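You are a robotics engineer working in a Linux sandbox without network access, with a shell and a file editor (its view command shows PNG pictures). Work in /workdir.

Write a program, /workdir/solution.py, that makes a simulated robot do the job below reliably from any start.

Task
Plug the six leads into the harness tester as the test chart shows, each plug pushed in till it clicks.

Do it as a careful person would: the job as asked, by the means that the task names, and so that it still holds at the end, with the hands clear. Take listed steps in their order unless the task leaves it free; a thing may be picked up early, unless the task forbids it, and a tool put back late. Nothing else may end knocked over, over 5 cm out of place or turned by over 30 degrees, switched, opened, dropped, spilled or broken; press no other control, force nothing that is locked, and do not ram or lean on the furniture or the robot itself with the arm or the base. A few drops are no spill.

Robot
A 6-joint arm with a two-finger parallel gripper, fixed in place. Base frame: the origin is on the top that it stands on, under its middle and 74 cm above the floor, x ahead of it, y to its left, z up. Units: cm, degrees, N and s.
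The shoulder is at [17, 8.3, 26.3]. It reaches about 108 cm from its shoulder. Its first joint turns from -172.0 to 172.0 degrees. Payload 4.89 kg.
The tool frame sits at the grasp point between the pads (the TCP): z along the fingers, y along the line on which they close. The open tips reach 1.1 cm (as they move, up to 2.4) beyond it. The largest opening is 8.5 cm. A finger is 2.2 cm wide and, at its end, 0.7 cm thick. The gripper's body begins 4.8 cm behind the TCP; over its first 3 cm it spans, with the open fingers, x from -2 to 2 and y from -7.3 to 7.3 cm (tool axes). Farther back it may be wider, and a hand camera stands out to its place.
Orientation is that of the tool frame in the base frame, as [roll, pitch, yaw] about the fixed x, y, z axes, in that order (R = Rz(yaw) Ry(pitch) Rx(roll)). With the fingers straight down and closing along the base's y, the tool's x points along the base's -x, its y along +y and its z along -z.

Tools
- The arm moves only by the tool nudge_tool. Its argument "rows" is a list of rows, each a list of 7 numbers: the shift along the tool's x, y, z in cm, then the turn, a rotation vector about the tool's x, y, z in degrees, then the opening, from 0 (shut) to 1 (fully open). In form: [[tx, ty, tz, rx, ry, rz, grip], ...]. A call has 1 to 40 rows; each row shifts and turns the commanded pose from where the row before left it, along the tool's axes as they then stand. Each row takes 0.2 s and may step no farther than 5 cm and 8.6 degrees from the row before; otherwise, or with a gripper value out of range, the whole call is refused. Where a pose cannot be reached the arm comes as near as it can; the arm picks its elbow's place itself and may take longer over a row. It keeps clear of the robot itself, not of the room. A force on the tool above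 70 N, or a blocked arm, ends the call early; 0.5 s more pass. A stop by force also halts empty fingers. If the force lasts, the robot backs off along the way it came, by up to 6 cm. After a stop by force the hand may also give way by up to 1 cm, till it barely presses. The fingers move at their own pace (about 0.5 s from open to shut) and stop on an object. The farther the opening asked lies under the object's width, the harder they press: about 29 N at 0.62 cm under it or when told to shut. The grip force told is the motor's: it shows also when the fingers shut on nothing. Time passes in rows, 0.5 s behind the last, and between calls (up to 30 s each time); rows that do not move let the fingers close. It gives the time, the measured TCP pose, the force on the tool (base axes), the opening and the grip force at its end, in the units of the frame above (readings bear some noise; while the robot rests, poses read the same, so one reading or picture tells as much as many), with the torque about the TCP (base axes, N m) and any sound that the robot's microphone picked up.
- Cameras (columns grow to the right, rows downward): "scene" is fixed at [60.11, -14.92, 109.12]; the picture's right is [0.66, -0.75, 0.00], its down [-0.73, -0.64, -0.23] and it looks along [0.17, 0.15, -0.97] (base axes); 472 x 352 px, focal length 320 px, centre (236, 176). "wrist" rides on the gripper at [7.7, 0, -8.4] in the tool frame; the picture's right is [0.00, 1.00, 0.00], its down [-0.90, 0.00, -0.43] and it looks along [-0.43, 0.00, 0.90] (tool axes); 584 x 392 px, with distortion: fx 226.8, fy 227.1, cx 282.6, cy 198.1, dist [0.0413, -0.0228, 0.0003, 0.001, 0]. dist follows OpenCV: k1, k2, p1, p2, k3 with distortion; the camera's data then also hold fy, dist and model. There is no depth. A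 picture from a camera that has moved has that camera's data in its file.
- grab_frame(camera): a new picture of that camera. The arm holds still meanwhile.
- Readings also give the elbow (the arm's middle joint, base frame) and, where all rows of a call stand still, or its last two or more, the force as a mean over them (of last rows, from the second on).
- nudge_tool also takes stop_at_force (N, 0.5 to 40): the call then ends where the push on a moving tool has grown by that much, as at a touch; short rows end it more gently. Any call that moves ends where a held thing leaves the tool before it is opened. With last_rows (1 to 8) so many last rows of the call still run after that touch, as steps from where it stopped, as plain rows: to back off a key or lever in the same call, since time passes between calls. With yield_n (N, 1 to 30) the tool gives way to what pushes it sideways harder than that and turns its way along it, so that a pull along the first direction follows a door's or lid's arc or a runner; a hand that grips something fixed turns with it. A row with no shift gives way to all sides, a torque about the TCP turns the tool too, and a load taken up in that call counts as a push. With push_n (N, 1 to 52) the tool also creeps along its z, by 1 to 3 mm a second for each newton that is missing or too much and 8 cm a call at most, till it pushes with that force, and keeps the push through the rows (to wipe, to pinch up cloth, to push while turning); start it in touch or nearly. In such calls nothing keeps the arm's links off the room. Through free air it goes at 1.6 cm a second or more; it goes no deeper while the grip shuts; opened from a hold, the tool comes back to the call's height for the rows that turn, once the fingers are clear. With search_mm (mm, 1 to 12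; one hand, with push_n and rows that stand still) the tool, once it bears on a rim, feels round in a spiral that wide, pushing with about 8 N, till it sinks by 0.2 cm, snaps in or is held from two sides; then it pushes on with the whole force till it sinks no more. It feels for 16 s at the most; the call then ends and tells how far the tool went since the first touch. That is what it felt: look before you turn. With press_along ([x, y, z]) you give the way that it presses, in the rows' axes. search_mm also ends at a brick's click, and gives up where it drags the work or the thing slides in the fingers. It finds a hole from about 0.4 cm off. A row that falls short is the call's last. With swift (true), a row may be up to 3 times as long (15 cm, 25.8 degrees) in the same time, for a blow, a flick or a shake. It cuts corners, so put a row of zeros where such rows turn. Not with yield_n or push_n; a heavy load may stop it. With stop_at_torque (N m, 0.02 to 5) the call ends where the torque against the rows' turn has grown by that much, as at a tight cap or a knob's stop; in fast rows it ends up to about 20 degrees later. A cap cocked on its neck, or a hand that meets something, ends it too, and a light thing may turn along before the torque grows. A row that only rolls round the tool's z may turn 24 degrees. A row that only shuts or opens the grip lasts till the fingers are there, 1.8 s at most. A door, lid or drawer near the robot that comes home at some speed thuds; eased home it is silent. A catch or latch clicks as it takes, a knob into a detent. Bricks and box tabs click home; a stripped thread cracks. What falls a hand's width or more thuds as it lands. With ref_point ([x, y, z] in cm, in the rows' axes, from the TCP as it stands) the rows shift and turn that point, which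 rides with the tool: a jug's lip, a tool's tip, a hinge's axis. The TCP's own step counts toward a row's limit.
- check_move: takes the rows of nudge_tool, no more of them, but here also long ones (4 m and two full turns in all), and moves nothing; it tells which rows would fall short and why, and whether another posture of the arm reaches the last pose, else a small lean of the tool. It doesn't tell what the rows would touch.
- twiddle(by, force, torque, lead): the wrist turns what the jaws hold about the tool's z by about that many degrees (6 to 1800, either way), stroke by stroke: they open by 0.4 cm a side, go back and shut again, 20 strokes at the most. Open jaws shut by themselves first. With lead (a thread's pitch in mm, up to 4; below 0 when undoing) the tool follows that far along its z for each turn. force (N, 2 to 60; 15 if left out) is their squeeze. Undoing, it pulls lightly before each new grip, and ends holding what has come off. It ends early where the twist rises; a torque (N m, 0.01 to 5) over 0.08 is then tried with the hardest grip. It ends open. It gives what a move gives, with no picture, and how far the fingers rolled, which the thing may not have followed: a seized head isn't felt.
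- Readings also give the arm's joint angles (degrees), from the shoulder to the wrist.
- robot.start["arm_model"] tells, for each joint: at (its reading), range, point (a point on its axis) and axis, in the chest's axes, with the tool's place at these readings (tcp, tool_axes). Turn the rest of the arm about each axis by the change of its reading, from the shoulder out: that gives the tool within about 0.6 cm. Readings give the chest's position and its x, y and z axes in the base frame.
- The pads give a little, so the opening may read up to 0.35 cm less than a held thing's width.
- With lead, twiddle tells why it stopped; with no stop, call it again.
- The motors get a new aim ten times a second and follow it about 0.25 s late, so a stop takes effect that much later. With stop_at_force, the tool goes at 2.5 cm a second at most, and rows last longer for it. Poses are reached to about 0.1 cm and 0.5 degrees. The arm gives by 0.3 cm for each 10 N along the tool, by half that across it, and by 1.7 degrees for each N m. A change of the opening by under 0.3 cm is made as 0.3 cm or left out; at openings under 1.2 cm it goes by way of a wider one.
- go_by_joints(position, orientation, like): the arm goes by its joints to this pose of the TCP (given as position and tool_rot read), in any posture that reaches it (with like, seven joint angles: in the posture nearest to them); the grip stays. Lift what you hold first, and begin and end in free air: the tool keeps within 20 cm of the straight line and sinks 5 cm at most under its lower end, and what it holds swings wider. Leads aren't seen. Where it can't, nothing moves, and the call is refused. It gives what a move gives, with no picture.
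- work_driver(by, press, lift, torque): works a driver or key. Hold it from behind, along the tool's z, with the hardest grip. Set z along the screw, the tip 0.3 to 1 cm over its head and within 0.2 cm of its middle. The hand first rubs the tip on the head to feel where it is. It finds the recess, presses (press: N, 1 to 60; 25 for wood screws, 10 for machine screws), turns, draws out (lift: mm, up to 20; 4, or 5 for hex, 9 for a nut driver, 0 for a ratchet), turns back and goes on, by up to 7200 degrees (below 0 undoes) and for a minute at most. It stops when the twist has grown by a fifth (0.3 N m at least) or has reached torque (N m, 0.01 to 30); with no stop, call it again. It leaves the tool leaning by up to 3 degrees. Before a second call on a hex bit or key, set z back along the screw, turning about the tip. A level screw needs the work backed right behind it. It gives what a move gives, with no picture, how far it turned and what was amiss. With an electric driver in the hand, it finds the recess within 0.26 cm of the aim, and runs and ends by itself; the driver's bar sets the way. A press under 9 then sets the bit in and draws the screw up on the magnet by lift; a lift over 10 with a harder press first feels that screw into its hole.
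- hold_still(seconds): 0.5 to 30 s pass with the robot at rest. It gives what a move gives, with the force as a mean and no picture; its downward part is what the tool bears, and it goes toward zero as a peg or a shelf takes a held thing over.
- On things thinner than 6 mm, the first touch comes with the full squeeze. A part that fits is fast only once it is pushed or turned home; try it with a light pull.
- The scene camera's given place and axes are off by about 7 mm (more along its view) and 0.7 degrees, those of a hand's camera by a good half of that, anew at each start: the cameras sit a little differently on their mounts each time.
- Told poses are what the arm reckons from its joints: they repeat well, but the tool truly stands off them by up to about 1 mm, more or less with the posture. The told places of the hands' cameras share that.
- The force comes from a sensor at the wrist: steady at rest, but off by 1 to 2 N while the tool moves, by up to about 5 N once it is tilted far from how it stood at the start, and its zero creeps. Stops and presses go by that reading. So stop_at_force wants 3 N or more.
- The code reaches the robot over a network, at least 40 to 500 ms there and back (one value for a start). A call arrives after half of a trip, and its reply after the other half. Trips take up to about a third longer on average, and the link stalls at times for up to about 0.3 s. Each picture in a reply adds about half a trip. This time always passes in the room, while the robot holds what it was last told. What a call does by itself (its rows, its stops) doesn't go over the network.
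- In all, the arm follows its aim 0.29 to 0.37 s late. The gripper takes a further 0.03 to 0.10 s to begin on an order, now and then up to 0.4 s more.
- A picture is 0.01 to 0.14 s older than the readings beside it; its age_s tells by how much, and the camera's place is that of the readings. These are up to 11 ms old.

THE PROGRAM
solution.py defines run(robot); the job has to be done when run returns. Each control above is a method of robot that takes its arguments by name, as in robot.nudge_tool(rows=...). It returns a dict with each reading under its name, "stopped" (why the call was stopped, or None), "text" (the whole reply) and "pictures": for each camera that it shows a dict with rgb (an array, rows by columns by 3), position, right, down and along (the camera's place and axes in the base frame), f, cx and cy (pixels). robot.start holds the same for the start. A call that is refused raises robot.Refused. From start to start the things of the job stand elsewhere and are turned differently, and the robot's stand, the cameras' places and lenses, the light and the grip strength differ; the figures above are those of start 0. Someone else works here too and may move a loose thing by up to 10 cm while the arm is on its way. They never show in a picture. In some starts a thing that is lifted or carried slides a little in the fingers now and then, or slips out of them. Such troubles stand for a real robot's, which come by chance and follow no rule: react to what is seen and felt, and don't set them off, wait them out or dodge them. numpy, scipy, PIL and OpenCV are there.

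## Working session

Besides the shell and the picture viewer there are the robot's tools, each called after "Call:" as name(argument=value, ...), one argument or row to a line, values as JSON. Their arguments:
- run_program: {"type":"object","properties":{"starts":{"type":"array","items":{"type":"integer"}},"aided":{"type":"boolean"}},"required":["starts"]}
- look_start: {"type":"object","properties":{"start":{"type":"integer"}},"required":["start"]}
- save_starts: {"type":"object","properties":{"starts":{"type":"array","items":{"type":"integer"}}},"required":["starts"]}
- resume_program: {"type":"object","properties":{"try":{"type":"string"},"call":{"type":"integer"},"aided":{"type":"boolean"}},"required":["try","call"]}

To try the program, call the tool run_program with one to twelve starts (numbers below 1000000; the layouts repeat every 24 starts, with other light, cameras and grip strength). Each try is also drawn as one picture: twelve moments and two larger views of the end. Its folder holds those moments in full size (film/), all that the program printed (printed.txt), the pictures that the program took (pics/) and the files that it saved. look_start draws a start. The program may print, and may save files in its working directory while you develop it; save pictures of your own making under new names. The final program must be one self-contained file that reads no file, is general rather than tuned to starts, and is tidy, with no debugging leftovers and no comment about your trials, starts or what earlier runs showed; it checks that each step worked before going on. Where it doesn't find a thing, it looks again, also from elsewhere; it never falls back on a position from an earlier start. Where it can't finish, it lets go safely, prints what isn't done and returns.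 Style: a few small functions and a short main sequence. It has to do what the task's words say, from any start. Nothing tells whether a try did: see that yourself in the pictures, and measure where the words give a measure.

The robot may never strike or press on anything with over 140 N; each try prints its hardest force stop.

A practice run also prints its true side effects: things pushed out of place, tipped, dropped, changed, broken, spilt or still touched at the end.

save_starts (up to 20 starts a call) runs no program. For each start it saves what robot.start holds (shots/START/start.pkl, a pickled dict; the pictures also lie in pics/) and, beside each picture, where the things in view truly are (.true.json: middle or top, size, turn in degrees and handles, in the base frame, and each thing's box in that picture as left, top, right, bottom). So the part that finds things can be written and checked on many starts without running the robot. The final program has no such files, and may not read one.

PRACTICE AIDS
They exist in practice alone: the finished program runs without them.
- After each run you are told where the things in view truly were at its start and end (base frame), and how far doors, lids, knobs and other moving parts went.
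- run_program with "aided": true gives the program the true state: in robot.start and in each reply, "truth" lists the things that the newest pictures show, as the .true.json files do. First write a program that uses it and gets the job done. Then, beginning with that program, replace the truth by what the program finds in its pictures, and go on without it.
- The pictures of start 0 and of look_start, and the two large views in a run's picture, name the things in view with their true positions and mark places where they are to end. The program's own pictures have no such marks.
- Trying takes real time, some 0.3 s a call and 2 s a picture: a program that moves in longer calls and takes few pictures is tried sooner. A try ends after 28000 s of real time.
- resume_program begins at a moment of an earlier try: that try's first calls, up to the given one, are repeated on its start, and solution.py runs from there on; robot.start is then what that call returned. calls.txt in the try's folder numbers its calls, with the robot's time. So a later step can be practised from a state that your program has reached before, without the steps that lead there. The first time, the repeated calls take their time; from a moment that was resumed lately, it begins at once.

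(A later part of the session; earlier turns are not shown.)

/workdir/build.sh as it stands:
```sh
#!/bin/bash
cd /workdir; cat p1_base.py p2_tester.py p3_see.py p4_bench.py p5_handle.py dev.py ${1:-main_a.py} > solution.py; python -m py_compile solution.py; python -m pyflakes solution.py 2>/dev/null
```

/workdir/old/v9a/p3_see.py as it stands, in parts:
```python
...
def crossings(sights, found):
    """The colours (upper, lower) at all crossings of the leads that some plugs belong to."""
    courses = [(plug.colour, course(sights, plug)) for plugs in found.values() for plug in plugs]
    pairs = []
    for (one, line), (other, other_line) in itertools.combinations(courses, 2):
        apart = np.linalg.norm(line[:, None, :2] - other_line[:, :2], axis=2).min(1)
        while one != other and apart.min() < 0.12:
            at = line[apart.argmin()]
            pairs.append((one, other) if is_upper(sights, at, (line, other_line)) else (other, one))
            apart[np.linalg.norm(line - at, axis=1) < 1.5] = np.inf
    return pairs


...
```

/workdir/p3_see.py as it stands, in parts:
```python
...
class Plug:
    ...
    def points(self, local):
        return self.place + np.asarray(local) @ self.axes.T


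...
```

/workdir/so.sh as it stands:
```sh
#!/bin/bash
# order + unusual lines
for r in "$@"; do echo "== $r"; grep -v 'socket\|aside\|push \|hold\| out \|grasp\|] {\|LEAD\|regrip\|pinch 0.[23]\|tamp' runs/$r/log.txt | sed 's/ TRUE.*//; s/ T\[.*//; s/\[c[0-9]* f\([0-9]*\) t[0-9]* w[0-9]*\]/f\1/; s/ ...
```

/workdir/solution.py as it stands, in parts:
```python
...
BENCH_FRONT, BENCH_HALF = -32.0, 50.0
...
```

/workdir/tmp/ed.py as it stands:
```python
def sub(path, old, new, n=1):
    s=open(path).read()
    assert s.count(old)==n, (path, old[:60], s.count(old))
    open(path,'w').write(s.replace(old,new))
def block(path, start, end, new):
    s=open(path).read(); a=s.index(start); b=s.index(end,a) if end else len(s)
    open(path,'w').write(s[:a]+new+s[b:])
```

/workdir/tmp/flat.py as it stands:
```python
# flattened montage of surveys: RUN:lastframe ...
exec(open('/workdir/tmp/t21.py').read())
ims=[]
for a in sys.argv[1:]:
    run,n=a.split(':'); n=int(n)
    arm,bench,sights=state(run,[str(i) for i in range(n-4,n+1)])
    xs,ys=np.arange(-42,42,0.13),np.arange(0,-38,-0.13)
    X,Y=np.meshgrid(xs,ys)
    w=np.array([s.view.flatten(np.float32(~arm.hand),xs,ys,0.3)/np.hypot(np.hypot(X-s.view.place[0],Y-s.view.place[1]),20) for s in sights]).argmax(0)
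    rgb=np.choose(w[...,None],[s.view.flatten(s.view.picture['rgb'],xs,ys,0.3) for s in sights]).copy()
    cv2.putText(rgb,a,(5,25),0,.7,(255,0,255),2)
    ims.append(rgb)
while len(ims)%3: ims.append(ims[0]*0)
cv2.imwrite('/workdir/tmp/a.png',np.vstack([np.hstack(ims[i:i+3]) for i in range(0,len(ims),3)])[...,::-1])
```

Call:
run_program(
  starts=[713,737,761,578,602,657,646,577,595,597,590,589],
  aided=true,
)

```text
start 713: the program ran to its end; ended at 1252 s after 512 calls; force stops 0; side effects: none; picture: runs/059_start713/film.png
truly, at the start (base frame, cm): red lead middle [86.1, 0.7, 0.3]; red plug middle [78.4, 9.7, 0.8], turned 35.0 degrees; blue lead middle [43.4, 2.9, 0.3]; blue plug middle [39.7, 14.7, 0.8], turned 4.0 degrees; blue plug middle [45.3, 15.1, 0.8], turned 4.0 degrees; yellow lead middle [102.2, -14.0, 0.0]; yellow plug middle [101.2, -2.4, 0.9], turned -14.0 degrees; yellow plug middle [106.0, -1.9, 0.8], turned -4.0 degrees; white lead middle [62.1, -4.4, 0.3]; white plug middle [57.4, 7.0, 0.8], turned 9.0 degrees; white plug middle [62.9, 7.9, 0.8], turned 9.0 degrees; orange lead middle [71.0, 3.7, 0.3]; orange plug middle [65.7, 15.0, 0.8], turned 12.0 degrees; orange plug middle [71.2, 16.1, 0.8], turned 12.0 degrees; black lead middle [95.2, -5.1, 0.5]; black plug middle [89.1, 6.0, 0.8], turned 16.0 degrees
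truly, at the end (base frame, cm): red lead middle [67.5, 10.0, 2.4]; red plug middle [51.5, 18.1, 4.6], turned 0.0 degrees; red plug middle [83.7, 18.1, 4.5], turned 0.0 degrees; blue lead middle [67.8, 7.7, 2.5]; blue plug middle [55.7, 18.1, 4.6], turned 0.0 degrees; blue plug middle [79.5, 18.1, 4.6], turned 0.0 degrees; yellow lead middle [76.2, 10.0, 2.7]; yellow plug middle [59.9, 18.1, 4.5], turned 0.0 degrees; yellow plug middle [92.1, 18.1, 4.6], turned 0.0 degrees; white lead middle [80.2, 9.9, 3.3]; white plug middle [64.1, 18.1, 4.6], turned 0.0 degrees; white plug middle [96.3, 18.1, 4.6], turned 0.0 degrees; orange lead middle [84.4, 9.7, 3.3]; orange plug middle [68.3, 18.1, 4.6], turned 0.0 degrees; orange plug middle [100.5, 18.1, 4.6], turned 0.0 degrees; black lead middle [80.6, 6.7, 2.1]
All twelve plugs have clicked in and sit as the chart shows.

start 737: the program ran to its end; ended at 1147 s after 557 calls; force stops 0; side effects: none; picture: runs/059_start737/film.png
truly, at the start (base frame, cm): red lead middle [86.1, 0.7, 0.3]; red plug middle [78.4, 9.7, 0.8], turned 35.0 degrees; red plug middle [82.9, 13.0, 0.8], turned 36.0 degrees; blue lead middle [43.4, 2.9, 0.3]; blue plug middle [39.7, 14.7, 0.8], turned 4.0 degrees; blue plug middle [45.3, 15.1, 0.8], turned 4.0 degrees; yellow lead middle [102.2, -14.0, 0.0]; yellow plug middle [101.2, -2.4, 0.9], turned -14.0 degrees; yellow plug middle [106.0, -1.9, 0.8], turned -4.0 degrees; white lead middle [62.1, -4.4, 0.3]; white plug middle [57.4, 7.0, 0.8], turned 9.0 degrees; white plug middle [62.9, 7.9, 0.8], turned 9.0 degrees; orange lead middle [71.0, 3.7, 0.3]; orange plug middle [65.7, 15.0, 0.8], turned 12.0 degrees; orange plug middle [71.2, 16.1, 0.8], turned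 12.0 degrees; black lead middle [95.2, -5.1, 0.5]
truly, at the end (base frame, cm): red lead middle [67.4, 10.0, 2.3]; red plug middle [51.5, 18.1, 4.6], turned 0.0 degrees; red plug middle [83.7, 18.1, 4.6], turned 0.0 degrees; blue lead middle [67.7, 7.7, 2.5]; blue plug middle [55.7, 18.1, 4.6], turned 0.0 degrees; blue plug middle [79.5, 18.1, 4.6], turned 0.0 degrees; yellow lead middle [76.2, 10.0, 2.7]; yellow plug middle [59.9, 18.1, 4.7], turned 0.0 degrees; yellow plug middle [92.1, 18.1, 4.6], turned 0.0 degrees; white lead middle [80.2, 10.0, 3.3]; white plug middle [64.1, 18.1, 4.6], turned 0.0 degrees; white plug middle [96.3, 18.1, 4.6], turned 0.0 degrees; orange lead middle [84.4, 9.7, 3.2]; orange plug middle [68.3, 18.1, 4.6], turned 0.0 degrees; orange plug middle [100.5, 18.1, 4.6], turned 0.0 degrees; black lead middle [80.3, 6.7, 2.0]
All twelve plugs have clicked in and sit as the chart shows.

start 761: the program crashed; ended at 2802 s after 1532 calls; force stops 0; side effects: ht yellow a on the floor; ht yellow b on the floor; picture: runs/059_start761/film.png
truly, at the start (base frame, cm): red lead middle [86.1, 0.7, 0.3]; red plug middle [78.4, 9.7, 0.8], turned 35.0 degrees; red plug middle [82.9, 13.0, 0.8], turned 36.0 degrees; blue lead middle [43.4, 2.9, 0.3]; blue plug middle [39.7, 14.7, 0.8], turned 4.0 degrees; blue plug middle [45.3, 15.1, 0.8], turned 4.0 degrees; yellow lead middle [102.2, -14.0, 0.0]; yellow plug middle [101.2, -2.4, 0.9], turned -14.0 degrees; yellow plug middle [106.0, -1.9, 0.8], turned -4.0 degrees; white lead middle [62.1, -4.4, 0.3]; white plug middle [57.4, 7.0, 0.8], turned 9.0 degrees; white plug middle [62.9, 7.9, 0.8], turned 9.0 degrees; orange lead middle [71.0, 3.7, 0.3]; orange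 plug middle [65.7, 15.0, 0.8], turned 12.0 degrees; orange plug middle [71.2, 16.1, 0.8], turned 12.0 degrees; black lead middle [95.2, -5.1, 0.5]
truly, at the end (base frame, cm): red lead middle [67.5, 10.0, 2.4]; red plug middle [51.5, 18.1, 4.6], turned 0.0 degrees; red plug middle [83.7, 18.1, 4.6], turned 0.0 degrees; blue lead middle [43.4, 2.9, 0.3]; blue plug middle [39.7, 14.7, 0.8], turned 4.0 degrees; blue plug middle [45.3, 15.1, 0.8], turned 4.0 degrees; yellow lead middle [83.8, -3.3, -72.7]; white lead middle [62.8, -12.0, 0.2]; white plug middle [58.5, -0.3, 0.8], turned 7.0 degrees; white plug middle [64.3, 0.3, 0.8], turned 6.0 degrees; orange lead middle [69.6, -12.0, 0.2]; orange plug middle [66.3, -0.4, 0.8], turned 8.0 degrees; orange plug middle [68.3, 0.1, 0.8], turned 15.0 degrees; black lead middle [73.6, -2.9, 0.3]; black plug middle [72.4, 17.7, 4.4], turned -2.0 degrees
Traceback (most recent call last):
  File "solution.py", line 1831, in run
    plug_all(bench)
    ~~~~~~~~^^^^^^^
  File "solution.py", line 1806, in plug_all
    if not all(plug_in(bench, colour) for _ in range(2) if bench.open_sockets(colour)):
           ~~~^^^^^^^^^^^^^^^^^^^^^^^^^^^^^^^^^^^^^^^^^^^^^^^^^^^^^^^^^^^^^^^^^^^^^^^^
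  File "solution.py", line 1806, in <genexpr>
    if not all(plug_in(bench, colour) for _ in range(2) if bench.open_sockets(colour)):
               ~~~~~~~^^^^^^^^^^^^^^^
  File "solution.py", line 1659, in plug_in
    plugs = bench.find(colour)
  File "solution.py", line 838, in find
    finds += find_plugs(self.look_from(np.array(camera, float)), colour)
                        ~~~~~~~~~~~~~~^^^^^^^^^^^^^^^^^^^^^^^^^
  File "solution.py", line 819, in look_from
    self.travel(pose, FULL_OPEN)
    ~~~~~~~~~~~^^^^^^^^^^^^^^^^^
  File "solution.py", line 801, in travel
    return arm.move(*between, goal)
           ~~~~~~~~^^^^^^^^^^^^^^^^
  File "solution.py", line 230, in move
    self.reply = self.call("nudge_tool", rows=self.rows(stretch), **limit)
                 ~~~~~~~~~^^^^^^^^^^^^^^^^^^^^^^^^^^^^^^^^^^^^^^^^^^^^^^^^
  File "solution.py", line 214, in call
    reply = getattr(self.robot, control)(**arguments)
  File "solution.py", line 1752, in call
    if r.get('clock', 0) > CAP: log('CAPPED', sorted(set(COLOUR_OF) - s.bench.seated)); raise RuntimeError('cap')
                                                                                        ^^^^^^^^^^^^^^^^^^^^^^^^^
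RuntimeError: cap

start 578: the program ran to its end; ended at 1225 s after 556 calls; force stops 0; side effects: none; picture: runs/059_start578/film.png
truly, at the start (base frame, cm): red lead middle [83.2, 3.5, 0.3]; red plug middle [80.1, 15.5, 0.8], turned 1.0 degrees; red plug middle [85.7, 15.7, 0.8], turned 1.0 degrees; blue lead middle [35.6, 2.6, 0.3]; blue plug middle [39.5, 14.4, 0.8], turned -31.0 degrees; blue plug middle [44.3, 11.5, 0.8], turned -31.0 degrees; yellow lead middle [97.0, -11.2, 0.3]; yellow plug middle [94.9, 1.1, 0.8], turned -3.0 degrees; yellow plug middle [100.5, 0.8, 0.8], turned -3.0 degrees; white lead middle [65.4, -7.1, 0.5]; white plug middle [57.6, 2.6, 0.8], turned 27.0 degrees; white plug middle [62.8, 5.1, 0.8], turned 25.0 degrees; orange lead middle [65.2, -3.7, 0.4]; orange plug middle [70.4, 7.5, 0.8], turned -37.0 degrees; orange plug middle [74.9, 4.2, 0.8], turned -37.0 degrees; black lead middle [97.7, 2.8, 0.4]
truly, at the end (base frame, cm): red lead middle [67.6, 10.0, 2.5]; red plug middle [51.5, 18.1, 4.6], turned 0.0 degrees; red plug middle [83.7, 18.1, 4.6], turned 0.0 degrees; blue lead middle [67.7, 7.7, 2.5]; blue plug middle [55.7, 18.1, 4.6], turned 0.0 degrees; blue plug middle [79.5, 18.1, 4.6], turned 0.0 degrees; yellow lead middle [75.9, 9.8, 2.8]; yellow plug middle [59.9, 18.1, 4.6], turned 0.0 degrees; yellow plug middle [92.1, 18.1, 4.6], turned 0.0 degrees; white lead middle [80.2, 9.8, 3.5]; white plug middle [96.3, 18.1, 4.6], turned 180.0 degrees; white plug middle [64.1, 18.1, 4.6], turned -180.0 degrees; orange lead middle [84.4, 9.8, 3.0]; orange plug middle [68.3, 18.1, 4.6], turned 0.0 degrees; orange plug middle [100.5, 18.1, 4.6], turned 0.0 degrees; black lead middle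 [77.9, 7.5, 2.0]
All twelve plugs have clicked in and sit as the chart shows.

start 602: the program ran to its end; ended at 1202 s after 507 calls; force stops 0; side effects: none; picture: runs/059_start602/film.png
truly, at the start (base frame, cm): red lead middle [83.2, 3.5, 0.3]; red plug middle [80.1, 15.5, 0.8], turned 1.0 degrees; blue lead middle [35.6, 2.6, 0.3]; blue plug middle [44.3, 11.5, 0.8], turned -31.0 degrees; yellow lead middle [97.0, -11.2, 0.3]; yellow plug middle [94.9, 1.1, 0.8], turned -3.0 degrees; yellow plug middle [100.5, 0.8, 0.8], turned -3.0 degrees; white lead middle [65.4, -7.1, 0.5]; white plug middle [57.6, 2.6, 0.8], turned 27.0 degrees; white plug middle [62.8, 5.1, 0.8], turned 25.0 degrees; orange lead middle [65.2, -3.7, 0.4]; orange plug middle [70.4, 7.5, 0.8], turned -37.0 degrees; orange plug middle [74.9, 4.2, 0.8], turned -37.0 degrees; black lead middle [97.7, 2.8, 0.4]; black plug middle [98.5, 13.0, 0.8], turned 9.0 degrees; black plug middle [104.0, 13.8, 0.8], turned 9.0 degrees
truly, at the end (base frame, cm): red lead middle [67.6, 10.0, 2.4]; red plug middle [51.5, 18.1, 4.6], turned 0.0 degrees; red plug middle [83.7, 18.1, 4.6], turned 0.0 degrees; blue lead middle [67.7, 7.7, 2.6]; blue plug middle [55.7, 18.1, 4.6], turned 0.0 degrees; blue plug middle [79.5, 18.1, 4.6], turned 0.0 degrees; yellow lead middle [76.0, 9.8, 3.0]; yellow plug middle [59.9, 18.1, 4.6], turned 0.0 degrees; yellow plug middle [92.1, 18.1, 4.6], turned 0.0 degrees; white lead middle [80.2, 9.8, 3.5]; white plug middle [96.3, 18.1, 4.6], turned 180.0 degrees; white plug middle [64.1, 18.1, 4.6], turned -180.0 degrees; orange lead middle [84.4, 9.8, 2.8]; orange plug middle [68.3, 18.1, 4.6], turned 0.0 degrees; orange plug middle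 [100.5, 18.1, 4.6], turned 0.0 degrees; black lead middle [77.4, 7.7, 2.0]
All twelve plugs have clicked in and sit as the chart shows.

start 657: the program ran to its end; ended at 1195 s after 573 calls; force stops 0; side effects: none; picture: runs/059_start657/film.png
truly, at the start (base frame, cm): red lead middle [83.5, -6.0, 0.4]; red plug middle [77.9, 5.2, 0.8], turned 15.0 degrees; red plug middle [83.3, 6.4, 0.8], turned 14.0 degrees; blue lead middle [45.7, -3.6, 0.3]; blue plug middle [41.2, 8.0, 0.8], turned 8.0 degrees; blue plug middle [46.7, 8.8, 0.8], turned 8.0 degrees; yellow lead middle [106.1, -3.9, 0.3]; yellow plug middle [105.3, 8.5, 0.8], turned -9.0 degrees; yellow plug middle [110.9, 7.6, 0.8], turned -9.0 degrees; white lead middle [63.4, -5.8, 0.3]; white plug middle [55.6, 3.8, 0.8], turned 26.0 degrees; white plug middle [60.6, 6.3, 0.8], turned 26.0 degrees; orange lead middle [75.4, 4.3, 0.5]; black lead middle [89.7, -3.9, 0.4]; test chart middle [75.9, 43.0, 18.5], turned 0.0 degrees
truly, at the end (base frame, cm): red lead middle [67.5, 10.0, 2.5]; red plug middle [51.5, 18.1, 4.6], turned 0.0 degrees; red plug middle [83.7, 18.1, 4.6], turned 0.0 degrees; blue lead middle [67.6, 7.7, 2.4]; blue plug middle [55.7, 18.1, 4.6], turned 0.0 degrees; blue plug middle [79.5, 18.1, 4.6], turned 0.0 degrees; yellow lead middle [75.9, 9.7, 3.2]; yellow plug middle [59.9, 18.1, 4.6], turned -1.0 degrees; yellow plug middle [92.1, 18.1, 4.6], turned 0.0 degrees; white lead middle [80.2, 9.8, 3.0]; white plug middle [64.1, 18.1, 4.6], turned 0.0 degrees; white plug middle [96.3, 18.1, 4.6], turned 0.0 degrees; orange lead middle [84.3, 9.8, 2.4]; orange plug middle [68.3, 18.1, 4.6], turned 0.0 degrees; orange plug middle [100.5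, 18.1, 4.6], turned 0.0 degrees; black lead middle [77.7, 7.6, 1.9]
All twelve plugs have clicked in and sit as the chart shows.

start 646: the program ran to its end; ended at 891 s after 431 calls; force stops 0; side effects: none; picture: runs/059_start646/film.png
truly, at the start (base frame, cm): red lead middle [52.9, -9.2, 0.3]; red plug middle [43.2, -16.9, 0.8], turned 116.0 degrees; red plug middle [40.8, -11.9, 0.8], turned 116.0 degrees; blue lead middle [85.5, -36.3, 0.3]; blue plug middle [77.9, -46.1, 0.8], turned 129.0 degrees; blue plug middle [74.4, -41.8, 0.8], turned 129.0 degrees; yellow lead middle [48.2, 21.0, 0.0]; yellow plug middle [43.2, 9.7, 0.8], turned 142.0 degrees; yellow plug middle [38.6, 13.1, 0.8], turned 143.0 degrees; white lead middle [74.8, -10.9, 0.3]; white plug middle [71.6, -22.8, 0.8], turned 152.0 degrees; white plug middle [66.7, -20.2, 0.8], turned 152.0 degrees; orange lead middle [64.9, -15.8, 0.3]; orange plug middle [60.1, -27.6, 0.8], turned 137.0 degrees; orange plug middle [55.9, -23.8, 0.8], turned 137.0 degrees; black lead middle [42.5, 9.4, 0.3]
truly, at the end (base frame, cm): red lead middle [58.2, -23.0, 2.5]; red plug middle [64.0, -40.0, 4.6], turned 135.0 degrees; red plug middle [41.2, -17.3, 4.6], turned 135.0 degrees; blue lead middle [59.8, -21.2, 2.6]; blue plug middle [61.0, -37.1, 4.6], turned 135.0 degrees; blue plug middle [44.1, -20.3, 4.6], turned 135.0 degrees; yellow lead middle [52.4, -17.0, 2.6]; yellow plug middle [58.0, -34.1, 4.6], turned 136.0 degrees; yellow plug middle [35.2, -11.4, 4.6], turned 135.0 degrees; white lead middle [49.5, -13.8, 3.4]; white plug middle [55.0, -31.1, 4.6], turned 135.0 degrees; white plug middle [32.2, -8.4, 4.6], turned 135.0 degrees; orange lead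 middle [46.5, -10.8, 3.3]; orange plug middle [52.1, -28.2, 4.6], turned 135.0 degrees; orange plug middle [29.3, -5.4, 4.6], turned 135.0 degrees; black lead middle [51.7, -11.8, 2.2]
All twelve plugs have clicked in and sit as the chart shows.

start 577: the program ran to its end; ended at 1124 s after 496 calls; force stops 0; side effects: none; picture: runs/059_start577/film.png
truly, at the start (base frame, cm): red lead middle [82.9, -1.9, 0.3]; red plug middle [78.8, 9.8, 0.8], turned 6.0 degrees; red plug middle [84.4, 10.4, 0.8], turned 6.0 degrees; blue lead middle [47.2, 5.0, 0.3]; blue plug middle [39.4, 14.5, 0.8], turned 26.0 degrees; blue plug middle [44.4, 17.0, 0.8], turned 26.0 degrees; yellow lead middle [96.7, -7.7, 0.3]; yellow plug middle [94.4, 4.5, 0.8], turned -3.0 degrees; yellow plug middle [100.0, 4.2, 0.8], turned -3.0 degrees; white lead middle [60.1, -5.9, 0.3]; white plug middle [57.5, 6.2, 0.8], turned -1.0 degrees; white plug middle [63.1, 6.1, 0.8], turned -1.0 degrees; orange lead middle [75.4, 5.0, 0.3]; orange plug middle [73.3, 15.5, 0.8], turned 18.0 degrees; orange plug middle [78.6, 17.1, 0.8], turned 18.0 degrees; black lead middle [87.1, -9.2, 0.4]
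truly, at the end (base frame, cm): red lead middle [67.6, 10.1, 2.6]; red plug middle [51.5, 18.1, 4.6], turned 1.0 degrees; red plug middle [83.7, 18.1, 4.6], turned 0.0 degrees; blue lead middle [67.7, 7.7, 2.6]; blue plug middle [55.7, 18.1, 4.6], turned 0.0 degrees; blue plug middle [79.5, 18.1, 4.6], turned 0.0 degrees; yellow lead middle [75.9, 9.7, 3.4]; yellow plug middle [59.9, 18.1, 4.5], turned 0.0 degrees; yellow plug middle [92.1, 18.1, 4.6], turned 0.0 degrees; white lead middle [80.2, 9.7, 3.3]; white plug middle [64.1, 18.1, 4.6], turned 0.0 degrees; white plug middle [96.3, 18.1, 4.6], turned 0.0 degrees; orange lead middle [83.6, 10.8, 2.4]; orange plug middle [68.3, 18.1, 4.6], turned 0.0 degrees; orange plug middle [100.5, 18.0, 4.7], turned -1.0 degrees; black lead middle [80.1, 6.7, 2.2]
All twelve plugs have clicked in and sit as the chart shows.

start 595: the program ran to its end; ended at 884 s after 429 calls; force stops 0; side effects: none; picture: runs/059_start595/film.png
truly, at the start (base frame, cm): red lead middle [30.2, 59.6, 0.3]; red plug middle [18.7, 55.0, 0.8], turned 99.0 degrees; red plug middle [17.9, 60.5, 0.8], turned 99.0 degrees; blue lead middle [41.6, 16.7, 0.4]; blue plug middle [29.3, 17.7, 0.8], turned 72.0 degrees; blue plug middle [30.9, 23.2, 0.9], turned 72.0 degrees; yellow lead middle [34.7, 88.2, 0.3]; yellow plug middle [24.2, 81.5, 0.8], turned 110.0 degrees; yellow plug middle [22.3, 86.7, 0.8], turned 110.0 degrees; white lead middle [29.8, 23.0, 0.3]; white plug middle [17.5, 21.7, 0.8], turned 83.0 degrees; white plug middle [18.2, 27.3, 0.8], turned 83.0 degrees; orange lead middle [39.9, 47.8, 0.3]; orange plug middle [27.7, 45.1, 0.8], turned 89.0 degrees; orange plug middle [27.8, 50.7,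 0.8], turned 89.0 degrees; black lead middle [33.8, 67.7, 0.3]
truly, at the end (base frame, cm): red lead middle [25.1, 42.6, 3.1]; red plug middle [16.8, 26.5, 4.6], turned 90.0 degrees; red plug middle [16.7, 58.7, 4.6], turned 90.0 degrees; blue lead middle [27.0, 42.6, 2.2]; blue plug middle [16.8, 30.7, 4.6], turned 90.0 degrees; blue plug middle [16.8, 54.5, 4.6], turned 90.0 degrees; yellow lead middle [25.2, 51.0, 3.5]; yellow plug middle [16.8, 34.9, 4.6], turned 90.0 degrees; yellow plug middle [16.7, 67.1, 4.6], turned 90.0 degrees; white lead middle [24.8, 55.2, 2.6]; white plug middle [16.8, 39.1, 4.6], turned 90.0 degrees; white plug middle [16.7, 71.3, 4.6], turned 90.0 degrees; orange lead middle [24.8, 59.5, 2.5]; orange plug middle [16.8, 43.3, 4.6], turned 90.0 degrees; orange plug middle [16.7, 75.5, 4.6], turned 90.0 degrees; black lead middle [28.2, 55.2, 2.4]
All twelve plugs have clicked in and sit as the chart shows.

start 597: the program crashed; ended at 2802 s after 1663 calls; force stops 0; side effects: none; picture: runs/059_start597/film.png
truly, at the start (base frame, cm): red lead middle [34.8, 58.7, 0.3]; red plug middle [23.0, 55.1, 0.8], turned 94.0 degrees; red plug middle [22.6, 60.7, 0.8], turned 94.0 degrees; blue lead middle [46.5, 20.2, 0.3]; blue plug middle [34.4, 17.9, 0.8], turned 88.0 degrees; blue plug middle [34.6, 23.5, 0.8], turned 88.0 degrees; yellow lead middle [32.1, 84.1, 0.6]; white lead middle [33.8, 27.7, 0.3]; white plug middle [21.2, 26.5, 0.8], turned 78.0 degrees; white plug middle [22.4, 32.0, 0.8], turned 78.0 degrees; orange lead middle [32.5, 45.5, 0.3]; orange plug middle [20.4, 42.6, 0.8], turned 91.0 degrees; orange plug middle [20.4, 48.2, 0.8], turned 91.0 degrees; black lead middle [32.4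, 80.0, 0.3]; black plug middle [22.6, 72.4, 0.8], turned 113.0 degrees; black plug middle [20.4, 77.4, 0.8], turned 113.0 degrees
truly, at the end (base frame, cm): red lead middle [25.0, 42.6, 2.3]; red plug middle [16.9, 58.7, 4.6], turned 90.0 degrees; blue lead middle [46.5, 20.2, 0.3]; blue plug middle [34.4, 17.9, 0.8], turned 88.0 degrees; blue plug middle [34.6, 23.5, 0.8], turned 88.0 degrees; yellow lead middle [32.7, 36.8, 2.0]; white lead middle [43.0, 27.3, 0.3]; white plug middle [30.4, 25.7, 0.8], turned 81.0 degrees; white plug middle [31.5, 31.2, 0.8], turned 81.0 degrees; orange lead middle [49.9, 40.5, -0.1]; orange plug middle [37.5, 40.7, 0.8], turned 72.0 degrees; black lead middle [28.3, 55.3, 2.4]; black plug middle [16.9, 47.5, 4.6], turned 90.0 degrees; black plug middle [16.9, 62.9, 4.6], turned 90.0 degrees; test chart middle [-9.6, 57.1, 18.5], turned 90.0 degrees
Traceback (most recent call last):
  File "solution.py", line 1671, in plug_in
    raise Trouble(f"the {colour} plug is no longer there")
<run_path>.Trouble: the orange plug is no longer there

During handling of the above exception, another exception occurred:

Traceback (most recent call last):
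  File "solution.py", line 1831, in run
    plug_all(bench)
    ~~~~~~~~^^^^^^^
  File "solution.py", line 1806, in plug_all
    if not all(plug_in(bench, colour) for _ in range(2) if bench.open_sockets(colour)):
           ~~~^^^^^^^^^^^^^^^^^^^^^^^^^^^^^^^^^^^^^^^^^^^^^^^^^^^^^^^^^^^^^^^^^^^^^^^^
  File "solution.py", line 1806, in <genexpr>
    if not all(plug_in(bench, colour) for _ in range(2) if bench.open_sockets(colour)):
               ~~~~~~~^^^^^^^^^^^^^^^
  File "solution.py", line 1683, in plug_in
    check_sockets(bench, bench.open_sockets(colour))
    ~~~~~~~~~~~~~^^^^^^^^^^^^^^^^^^^^^^^^^^^^^^^^^^^
  File "solution.py", line 1482, in check_sockets
    gaps, _ = bench.look_at_sockets(names)
              ~~~~~~~~~~~~~~~~~~~~~^^^^^^^
  File "solution.py", line 873, in look_at_sockets
    sights[x] = sights.get(x) or self.look_from(np.array([x, -2.5, 19.0]), at_sockets=True)
                                 ~~~~~~~~~~~~~~^^^^^^^^^^^^^^^^^^^^^^^^^^^^^^^^^^^^^^^^^^^^
  File "solution.py", line 819, in look_from
    self.travel(pose, FULL_OPEN)
    ~~~~~~~~~~~^^^^^^^^^^^^^^^^^
  File "solution.py", line 801, in travel
    return arm.move(*between, goal)
           ~~~~~~~~^^^^^^^^^^^^^^^^
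  File "solution.py", line 230, in move
    self.reply = self.call("nudge_tool", rows=self.rows(stretch), **limit)
                 ~~~~~~~~~^^^^^^^^^^^^^^^^^^^^^^^^^^^^^^^^^^^^^^^^^^^^^^^^
  File "solution.py", line 214, in call
    reply = getattr(self.robot, control)(**arguments)
  File "solution.py", line 1752, in call
    if r.get('clock', 0) > CAP: log('CAPPED', sorted(set(COLOUR_OF) - s.bench.seated)); raise RuntimeError('cap')
                                                                                        ^^^^^^^^^^^^^^^^^^^^^^^^^
RuntimeError: cap

start 590: the program ran to its end; ended at 839 s after 394 calls; force stops 0; side effects: none; picture: runs/059_start590/film.png
truly, at the start (base frame, cm): red lead middle [29.4, 55.7, 0.3]; red plug middle [17.6, 51.9, 0.8], turned 94.0 degrees; red plug middle [17.1, 57.5, 0.8], turned 94.0 degrees; blue lead middle [43.1, 19.8, 0.2]; blue plug middle [31.5, 15.3, 0.8], turned 98.0 degrees; blue plug middle [30.7, 20.9, 0.8], turned 98.0 degrees; yellow lead middle [32.0, 77.9, 0.3]; yellow plug middle [19.6, 76.9, 0.8], turned 82.0 degrees; yellow plug middle [20.4, 82.4, 0.8], turned 82.0 degrees; white lead middle [39.1, 32.2, 0.3]; white plug middle [27.6, 27.6, 0.8], turned 99.0 degrees; white plug middle [26.8, 33.1, 0.8], turned 99.0 degrees; orange lead middle [25.1, 37.1, 0.3]; orange plug middle [13.1, 33.6, 0.8], turned 93.0 degrees; orange plug middle [12.9, 39.2, 0.8], turned 93.0 degrees; black lead middle [25.3, 64.8, 0.3]
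truly, at the end (base frame, cm): red lead middle [20.0, 37.6, 2.5]; red plug middle [11.9, 21.5, 4.6], turned 90.0 degrees; red plug middle [11.9, 53.7, 4.7], turned 90.0 degrees; blue lead middle [22.3, 37.7, 2.5]; blue plug middle [11.9, 25.7, 4.6], turned 90.0 degrees; blue plug middle [11.9, 49.5, 4.6], turned 90.0 degrees; yellow lead middle [20.3, 45.9, 3.4]; yellow plug middle [11.9, 29.9, 4.6], turned 90.0 degrees; yellow plug middle [11.9, 62.1, 4.6], turned 90.0 degrees; white lead middle [20.2, 50.2, 3.2]; white plug middle [11.9, 34.1, 4.6], turned 90.0 degrees; white plug middle [11.9, 66.3, 4.6], turned 90.0 degrees; orange lead middle [20.3, 54.4, 3.1]; orange plug middle [11.9, 38.3, 4.6], turned 90.0 degrees; orange plug middle [11.9, 70.5, 4.6], turned 90.0 degrees; black lead middle [23.2, 50.1, 2.1]
All twelve plugs have clicked in and sit as the chart shows.

start 589: the program ran to its end; ended at 1317 s after 575 calls; force stops 0; side effects: none; picture: runs/059_start589/film.png
truly, at the start (base frame, cm): red lead middle [82.9, -3.8, 0.4]; red plug middle [78.4, 7.8, 0.8], turned 9.0 degrees; red plug middle [84.2, 8.6, 0.8], turned 6.0 degrees; blue lead middle [50.9, -7.7, 0.3]; blue plug middle [45.9, 3.7, 0.8], turned 10.0 degrees; blue plug middle [51.4, 4.7, 0.8], turned 10.0 degrees; yellow lead middle [100.5, -2.5, 0.3]; yellow plug middle [102.5, 9.8, 0.8], turned -22.0 degrees; yellow plug middle [107.7, 7.7, 0.8], turned -22.0 degrees; white lead middle [61.8, 4.8, 0.3]; white plug middle [56.2, 15.9, 0.8], turned 14.0 degrees; white plug middle [61.6, 17.1, 0.8], turned 14.0 degrees; orange lead middle [79.8, 2.5, 0.3]; orange plug middle [72.8, 12.5, 0.8], turned 21.0 degrees; orange plug middle [77.9,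 14.8, 0.8], turned 22.0 degrees; black lead middle [85.7, 3.2, 0.5]
truly, at the end (base frame, cm): red lead middle [68.1, 12.0, 2.9]; red plug middle [51.5, 18.1, 4.6], turned 0.0 degrees; red plug middle [83.8, 18.0, 4.5], turned 2.0 degrees; blue lead middle [67.7, 7.7, 2.4]; blue plug middle [55.7, 18.1, 4.6], turned 0.0 degrees; blue plug middle [79.5, 18.1, 4.6], turned 0.0 degrees; yellow lead middle [75.9, 9.7, 3.3]; yellow plug middle [59.9, 18.1, 4.6], turned 0.0 degrees; yellow plug middle [92.1, 18.1, 4.6], turned 0.0 degrees; white lead middle [80.3, 9.9, 3.0]; white plug middle [64.1, 18.1, 4.6], turned 0.0 degrees; white plug middle [96.3, 18.1, 4.6], turned 0.0 degrees; orange lead middle [84.3, 10.0, 2.6]; orange plug middle [68.3, 18.1, 4.6], turned 0.0 degrees; orange plug middle [100.5, 18.1, 4.6], turned 0.0 degrees; black lead middle [79.0, 7.2, 1.8]
All twelve plugs have clicked in and sit as the chart shows.
```

```bash
cd /workdir && grep -n "EXPERIMENT" *.py && grep -n "def crossings" -A 70 p3_see.py
```

```text
p3_see.py:280:            seen = [seen[0][::-1]]  # EXPERIMENT
solution.py:661:            seen = [seen[0][::-1]]  # EXPERIMENT
268:def crossings(sights, found):
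269-    """The colours (upper, lower) at all crossings of the leads that some plugs belong to."""
270-    courses = [(colour, course(sights, plugs)) for colour, plugs in found.items() if plugs]
271-    pairs = []
272-    for (one, line), (other, other_line) in itertools.combinations(courses, 2):
273-        apart, seen = np.linalg.norm(line[:, None, :2] - other_line[:, :2], axis=2).min(1), []
274-        while apart.min() < 0.12:
275-            at = line[apart.argmin()]
276-            seen.append((one, other) if is_upper(sights, at, (line, other_line)) else (other, one))
277-            apart[np.linalg.norm(line - at, axis=1) < 1.5] = np.inf
278-        edge = [points[points[:, 1] < BENCH_FRONT + 1.2] for points in (line, other_line)]
279-        if len(seen) == 1 and (np.linalg.norm(edge[0][:, None] - edge[1], axis=2) < 2).any() and seen[0] == ("yellow", "black"):
280-            seen = [seen[0][::-1]]  # EXPERIMENT
281-        pairs += seen
282-    return pairs
283-
284-
285-def other_leads(sights, points, plug):
286-    """The share of the points at which all sights show the same lead, other than a plug's own; its nose does not count."""
287-    nose = np.max([cover(s.view.pixels(plug.points(NOSE)), s.view.pixels(points), 2.0) for s in sights], axis=0)
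288-    shows = [np.min([s.shows(other, points) for s in sights], axis=0) * (1 - nose * (other == "white"))
289-             for other in CHART if other != plug.colour]
290-    return np.max(shows, axis=0).mean()
291-
292-
293-def is_straddled(sight, plug):
294-    """Whether another lead runs along over a plug's rear. Shadows there come out black, so black has to run all along."""
295-    top = plug.points(lattice(((-0.8, 0.8), (-1.0, 0.6), (0.8, 0.8)), (17, 5, 1))).reshape(17, 5, 3)
296-    shares = {other: (sight.shows(other, top) * (1 - sight.shows(plug.colour, top))).mean(0) for other in CHART}
297-    return any(shares[other][:5 if other == "black" else 2].min() > 0.1 for other in CHART if other != plug.colour)
298-
299-
300-@functools.lru_cache
301-def cable_stencil(heading):
302-    """Weights for a lead's colour that add up to 1 over a piece of cable with this heading."""
303-    x, y = np.moveaxis(abs(np.stack(np.meshgrid(*[np.arange(-10, 11) * CELL] * 2), -1) @ turn("z", heading)[:2, :2]), -1, 0)
304-    line, flanks = (x < 0.16) & (y < 1.2), (x > 0.55) & (x < 0.85) & (y < 1.2)
305-    return np.float32(line / line.sum() - flanks / flanks.sum())
306-
307-
308-def cable_pieces(sights, colour):
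309-    """Points about a centimetre apart at which the sights agree on a lead's cable, each with the cable's heading."""
310-    xs, ys = np.arange(-BENCH_HALF, BENCH_HALF, CELL), np.arange(BENCH_FRONT, 3, CELL)
311-    finds = []
312-    for z in np.arange(CABLE_Z, SOCKET_Z, 0.7):
313-        own, shown = (sum(s.view.flatten(s.masks[name], xs, ys, z) for s in sights) for name in (colour, "shown"))
314-        for heading in range(0, 180, 12):
315-            scores = cv2.filter2D(own / np.maximum(shown, 2), -1, cable_stencil(heading)) - 0.03 * z
316-            finds += [(scores[row, column], xs[column], ys[row], z, heading) for row, column in np.argwhere(scores > 0.55)]
317-    finds, pieces = np.array(sorted(finds)).reshape(-1, 5), []
318-    while len(finds):
319-        pieces.append((finds[-1, 1:4], finds[-1, 4]))
320-        finds = finds[np.linalg.norm(finds[:, 1:3] - finds[-1, 1:3], axis=1) > 0.9]
321-    return pieces
```

```bash
cd /workdir && W=125 ./so.sh 059_start597 | head -150
```

```text
== 059_start597
f14 OVER [(yellow, black), (yellow, black), (yellow, black), (yellow, black), (black, yellow)] [(yellow, array([ 30., -24., 3
f14 LIFT yellow [ 29.5 -24.2 2.5] [61 0 5] 0.66 0.35
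f14 lane [ 22.7 -28 3 ] [110 0 5] 0.35
f19 OVER [] []
f24 ORDER red0.0 bla0.0 ora0.8(drag [ -4 -21]) yel0.4 whi0.4(drag [-25 -14]) blu0.0
f24 hook end False p[-23.96 -34.9 2.67] a[ -4.3 0.1 -12 ] F[0.3 0.4 0.8]
f29 ORDER red0.0 bla0.0 ora0.9(drag [ -4 -21]) yel0.4 whi0.2 blu0.0
f29 hook end False p[-10.32 -40.71 2.13] a[-10.6 0 -11.6] F[0.6 0.5 0.7]
f34 ORDER red0.0 bla0.0 ora0.6(drag [-10 -20]) yel0.4 whi0.2 blu0.0
f34 hook end True p[ -9.62 -33.34 2.5 ] a[-11.9 0.2 -12.2] F[ 0 -0.3 1.7]
f39 ORDER red0.0 bla0.0 ora0.6 yel0.4 whi0.2 blu0.0
f42 red A1 [ 4.1 -7.47] [3.6] 0.84 0.27
f47 red B2 [ 2.25 -13.23] [-50.3] 0.84 0.19
f54 ORDER bla0.0 ora0.0 yel0.0 whi0.0 blu0.0
f57 black A6 [21.14 -7.39] [14.9] 0.77 0.51
f62 black B3 [ 21.76 -10.4] [-46.5] 0.77 0.19
f69 ORDER yel0.0 ora0.4 whi0.0 blu0.0
f81 yellow A3 [ 6.67 -21.01] [30.9] 0.56 0.8
f83 pull yellow 0.37 0.05 [] [ 9.4 -25.6 2.5] [31 0 5] lift 0.7 by [ 2.6 -4.3]
f90 yellow A3 [ 8.85 -25.41] [36] 0.7 0.38
f92 lay down [ 5.1 -24.8 1.8] [ 50 -30 0] True
f101 yellow A3 [ 5.29 -24.96] [50.8] 0.51 0.66
f102 lay down [ 10.5 -25.8 1.8] [42 30 0] True
f114 yellow A3 [ 9.45 -26.33] [41.2] 0.78 0.28
f115 lay down [ 2.4 -25.6 2.3] [ 59 -45 0] True
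f127 yellow B4 [ 9.95 -18.25] [40] 0.54 0.59
f128 lay down [ 13.5 -18.5 2.3] [ 30 -45 0] True
f140 yellow B4 [ 13.3 -18.36] [22.1] 0.89 0.26
f156 yellow B4 [ 3.1 -26.52] [95.1] 0.61 0.18
f157 caught p[16.21 -6.74 7.79] a[-2 -0.1 22.2] F[-0.3 -1.9 -0.6]
f174 yellow B4 [15.75 -5.01] [31.7] 0.61 0.57
f182 yellow A3 [20.61 -3.89 2.04] [-68.5 -0 -38.5] 0.82 1.71
f184 pull yellow 1.23 0.55 [] [15.8 -9 4.2] [-12 0 5] lift 0.7 by [-2.3 -9 ]
f184 pull stopped p[15.72 -9.24 4.88] a[-13.3 0.2 5.3] F[-0.3 2.2 -0.4]
f188 yellow A3 [20.56 -3.77 1.7 ] [-68.9 -26.1 -20.2] 0.71 None
f190 pull yellow 1.38 0.62 [] [ 15.1 -11.7 2.8] [-12 0 5] lift 0.7 by [ -4.8 -15.3]
f190 pull stopped p[ 14.9 -12.17 3.52] a[-12 0 4.9] F[-0.3 0.6 0.4]
f194 yellow A3 [20.52 -3.74 1.84] [-61.7 -22.9 -34.3] 0.8 None
f196 pull yellow 1.3 0.69 [] [15.4 -9.7 3.5] [168 0 5] lift 0.7 by [-4.4 -8.3]
f196 pull stopped p[15.2 -9.88 4.22] a[166.1 -0.2 4.8] F[0.4 2.5 0.4]
f200 yellow A3 [20.31 -3.77 1.62] [-88.8 26.4 -25 ] 0.69 0.89
f203 failed the gave way in the fingers at A3
f203 lay down [22.7 -3.7 1.8] [-92 40 -25] True
f203 !gave way in the fingers at A3
f209 yellow A3 [21.57 -3.99 1.99] [-53.7 -0 -31.3] 0.79 2.07
f211 pull yellow 1.36 0.68 [] [ 14.8 -13.1 2.5] [0 0 5] lift 0.7 by [ -5.6 -13.4]
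f211 pull stopped p[ 14.62 -13.43 3.26] a[-0.1 -0.2 5.1] F[0.5 2.2 0.6]
f215 yellow A3 [21.25 -4.36 1.71] [-66.1 0 -32 ] 0.82 2.09
f215 !yellow is not between the fingers
f221 yellow A3 [21.74 -3.6 1.91] [-70.3 0 -29.7] 0.75 1.99
f221 !yellow is not between the fingers
f227 yellow A3 [22.18 -3.29 2.19] [-62 -0 -29.1] 0.73 2.01
f229 pull yellow 1.03 0.33 [] [ 14.7 -14.4 2.5] [-2 0 5] lift 0.7 by [ -6.4 -14.7]
f229 pull stopped p[ 14.52 -14.71 3.24] a[-2 -0.2 5.2] F[-0.3 2.4 0.7]
f233 yellow A3 [21.88 -3.91 1.91] [-60.2 -16.3 -29.4] 0.78 2.37
f235 pull yellow 1.41 0.71 [] [ 14.3 -14.9 2.5] [-12 0 5] lift 0.7 by [ -5.9 -14.9]
f235 pull stopped p[ 14.17 -15.19 3.2 ] a[-12.3 0 5.2] F[-0 2.2 0.6]
f239 yellow A3 [21.69 -4.37 1.83] [-62.6 -20.5 -30.5] 0.84 2.4
f239 !yellow is not between the fingers
f247 yellow A3 [22.38 -2.7 1.8 ] [-54.2 -15.2 -26.8] 0.73 None
f249 pull yellow 1.37 0.64 [] [15.5 -9.6 3.7] [ 0 0 25] lift 0.7 by [ -7.8 -14.9]
f249 pull stopped p[15.31 -9.77 4.37] a[ 0 -0.1 25.2] F[-0.9 2.6 -0.5]
f252 yellow A3 [22.14 -3.16 1.74] [-60.7 0 -27.8] 0.73 2.29
f252 !yellow is not between the fingers
f257 yellow A3 [22.93 -2.54 1.85] [-54.7 -0 -27.7] 0.65 2.65
f259 !yellow is not between the fingers
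f264 yellow A3 [23.13 -2.02 1.71] [-47.8 -0 -27.1] 0.57 None
f266 pull yellow 1.46 0.81 [] [ 15.2 -13.8 2.5] [-13 0 5] lift 0.7 by [-11.5 -17.1]
f266 pull stopped p[ 14.88 -14.19 3.23] a[-13.2 -0.1 5 ] F[-0.7 2 0.1]
f278 yellow A3 [23.02 -3.34 1.71] [-55.5 -15.4 -24.8] 0.78 2.72
f278 !yellow is not between the fingers
f292 yellow A3 [23.9 -2.39 1.72] [-56.1 -0 -23.6] 0.66 2.77
f292 !yellow is not between the fingers
f306 yellow A3 [24.78 -2.11 1.46] [-52 -23.4 -24.5] 0.63 None
f308 pull yellow 1.34 0.67 [] [ 14.8 -15.1 2.5] [-29 0 5] lift 0.7 by [ -7.2 -15.1]
f308 pinch 0.13
f308 pull stopped p[ 11.11 -22.41 3.11] a[-28.8 -0.2 5.1] F[-0.1 2.4 0.3]
f311 yellow A3 [17.17 -3.32] [11.7] 0.66 0.46
f312 lay down [ 16.3 -17.8 2.3] [ -4 -45 0] True
f312 lay down [ 16.3 -17.8 1.8] [ -4 -30 0] True
f312 [heard: pop]
f312 lay down [17.1 -5.3 0.8] [-4] True
f327 yellow A3 [15.39 -2.47 1.03] [13.5 -0 -6.5] 0.72 1.34
f327 !yellow is not between the fingers
f339 yellow A3 [13.05 -2.78] [16.9] 0.6 1.75
f339 landed p[15.04 -6.1 4.23] a[30.9 0.1 47 ] F[-0.8 0.8 -0.7]
f339 !fingers came down on something
f355 yellow A3 [13.07 -2.76] [17.3] 0.64 1.96
f355 landed p[15.14 -6.04 4.2 ] a[31.5 0.1 47.2] F[-0.7 0.9 -0.7]
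f355 !fingers came down on something
f371 yellow A3 [13.11 -2.77] [17.7] 0.62 2.15
f372 !another lead is between the fingers with the yellow plug
f388 yellow A3 [13.15 -2.76] [18] 0.68 2.34
f390 pull yellow 0.52 0.16 [] [ 15.9 -10.6 2.5] [18 0 5] lift 0.7 by [ 4.6 -14.3]
f402 yellow B4 [ 19.06 -17.57 0.94] [-16.4 -21.4 8.7] 0.47 3.55
f404 pull yellow 0.32 0.2 [] [ 20.9 -25.4 2.5] [20 0 5] lift 4.0 by [-3 0.1]
f416 yellow A3 [ 12.53 -17.88] [37.2] 0.54 0.74
f423 ORDER ora0.0<yel yel1.8<ora bla0.8 whi0.0 blu0.0
f435 lost [ -6.4 -17.4 0.8]
f435 !orange is no longer there
f451 orange B6 [ -6.42 -17.47] [-4.9] 0.41 3.7
f453 pull orange 0.66 0.2 [] [ -6.7 -23.5 2.5] [179 0 5] lift 4.0 by [ 2.3 -7.4]
f463 lost [ -2.7 -24.6 0.8]
f467 pull orange 3.21 1.9 [] [-11.2 -23 2.5] [-24 0 45] lift 0.7 by [ 0 -5]
f467 !orange is no longer there
f483 lost [ -2.7 -24.2 0.8]
f483 !orange is no longer there
f499 lost [ -9.4 -23.2 0.8]
f503 pull orange 6.09 4.8 [] [ -9.2 -22.1 2.5] [131 0 45] lift 0.7 by [ 0 -5]
f503 landed p[ -8.82 -21.72 3.12] a[131 0.2 45.2] F[1.2 1.8 0.1]
f503 !fingers came down on something
f519 lost [ -9.9 -23 0.8]
f519 !orange is no longer there
f535 lost [ -9.9 -23 0.8]
f539 pull orange 6.52 5.2 [] [ -9.8 -21.9 2.5] [131 0 45] lift 0.7 by [ 0 -5]
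f539 landed p[ -8.74 -20.91 3.87] a[131 -0.1 45.1] F[1.2 2.1 0.1]
f539 !fingers came down on something
f555 lost [-10.1 -22.9 0.8]
f555 !orange is no longer there
f571 lost [ -3.4 -23.9 0.8]
f575 pull orange 6.77 5.44 [] [-10.8 -23.7 2.5] [ 1 0 45] lift 0.7 by [ 0 -5]
f575 landed p[-10.78 -24.43 3.24] a[ 0.8 0.1 45.1] F[-0.5 0.7 -2.2]
f575 !fingers came down on something
f591 lost [ -3.8 -23.8 0.8]
f591 !orange is no longer there
f593 CAPPED [A2, A4, A5, A6, B1, B4, B5, B6]
```

```bash
cd /workdir && python - <<'E'
exec(open('/workdir/tmp/ed.py').read())
sub('p3_see.py','''        apart, seen = np.linalg.norm(line[:, None, :2] - other_line[:, :2], axis=2).min(1), []
''','''        apart = np.linalg.norm(line[:, None, :2] - other_line[:, :2], axis=2).min(1)
''')
sub('p3_see.py','''            seen.append((one, other) if''','''            pairs.append((one, other) if''')
sub('p3_see.py','''        edge = [points[points[:, 1] < BENCH_FRONT + 1.2] for points in (line, other_line)]
        if len(seen) == 1 and (np.linalg.norm(edge[0][:, None] - edge[1], axis=2) < 2).any() and seen[0] == ("yellow", "black"):
            seen = [seen[0][::-1]]  # EXPERIMENT
        pairs += seen
''','')
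E
./build.sh; grep -c EXPERIMENT solution.py; wc -l p*.py main_a.py dev.py; python tmp/flat.py 059_start597:14 059_start597:19 059_start597:39 059_start597:69
```

```text
0
  260 p1_base.py
  121 p2_tester.py
  317 p3_see.py
  178 p4_bench.py
  858 p5_handle.py
   47 main_a.py
   56 dev.py
 1837 total
```

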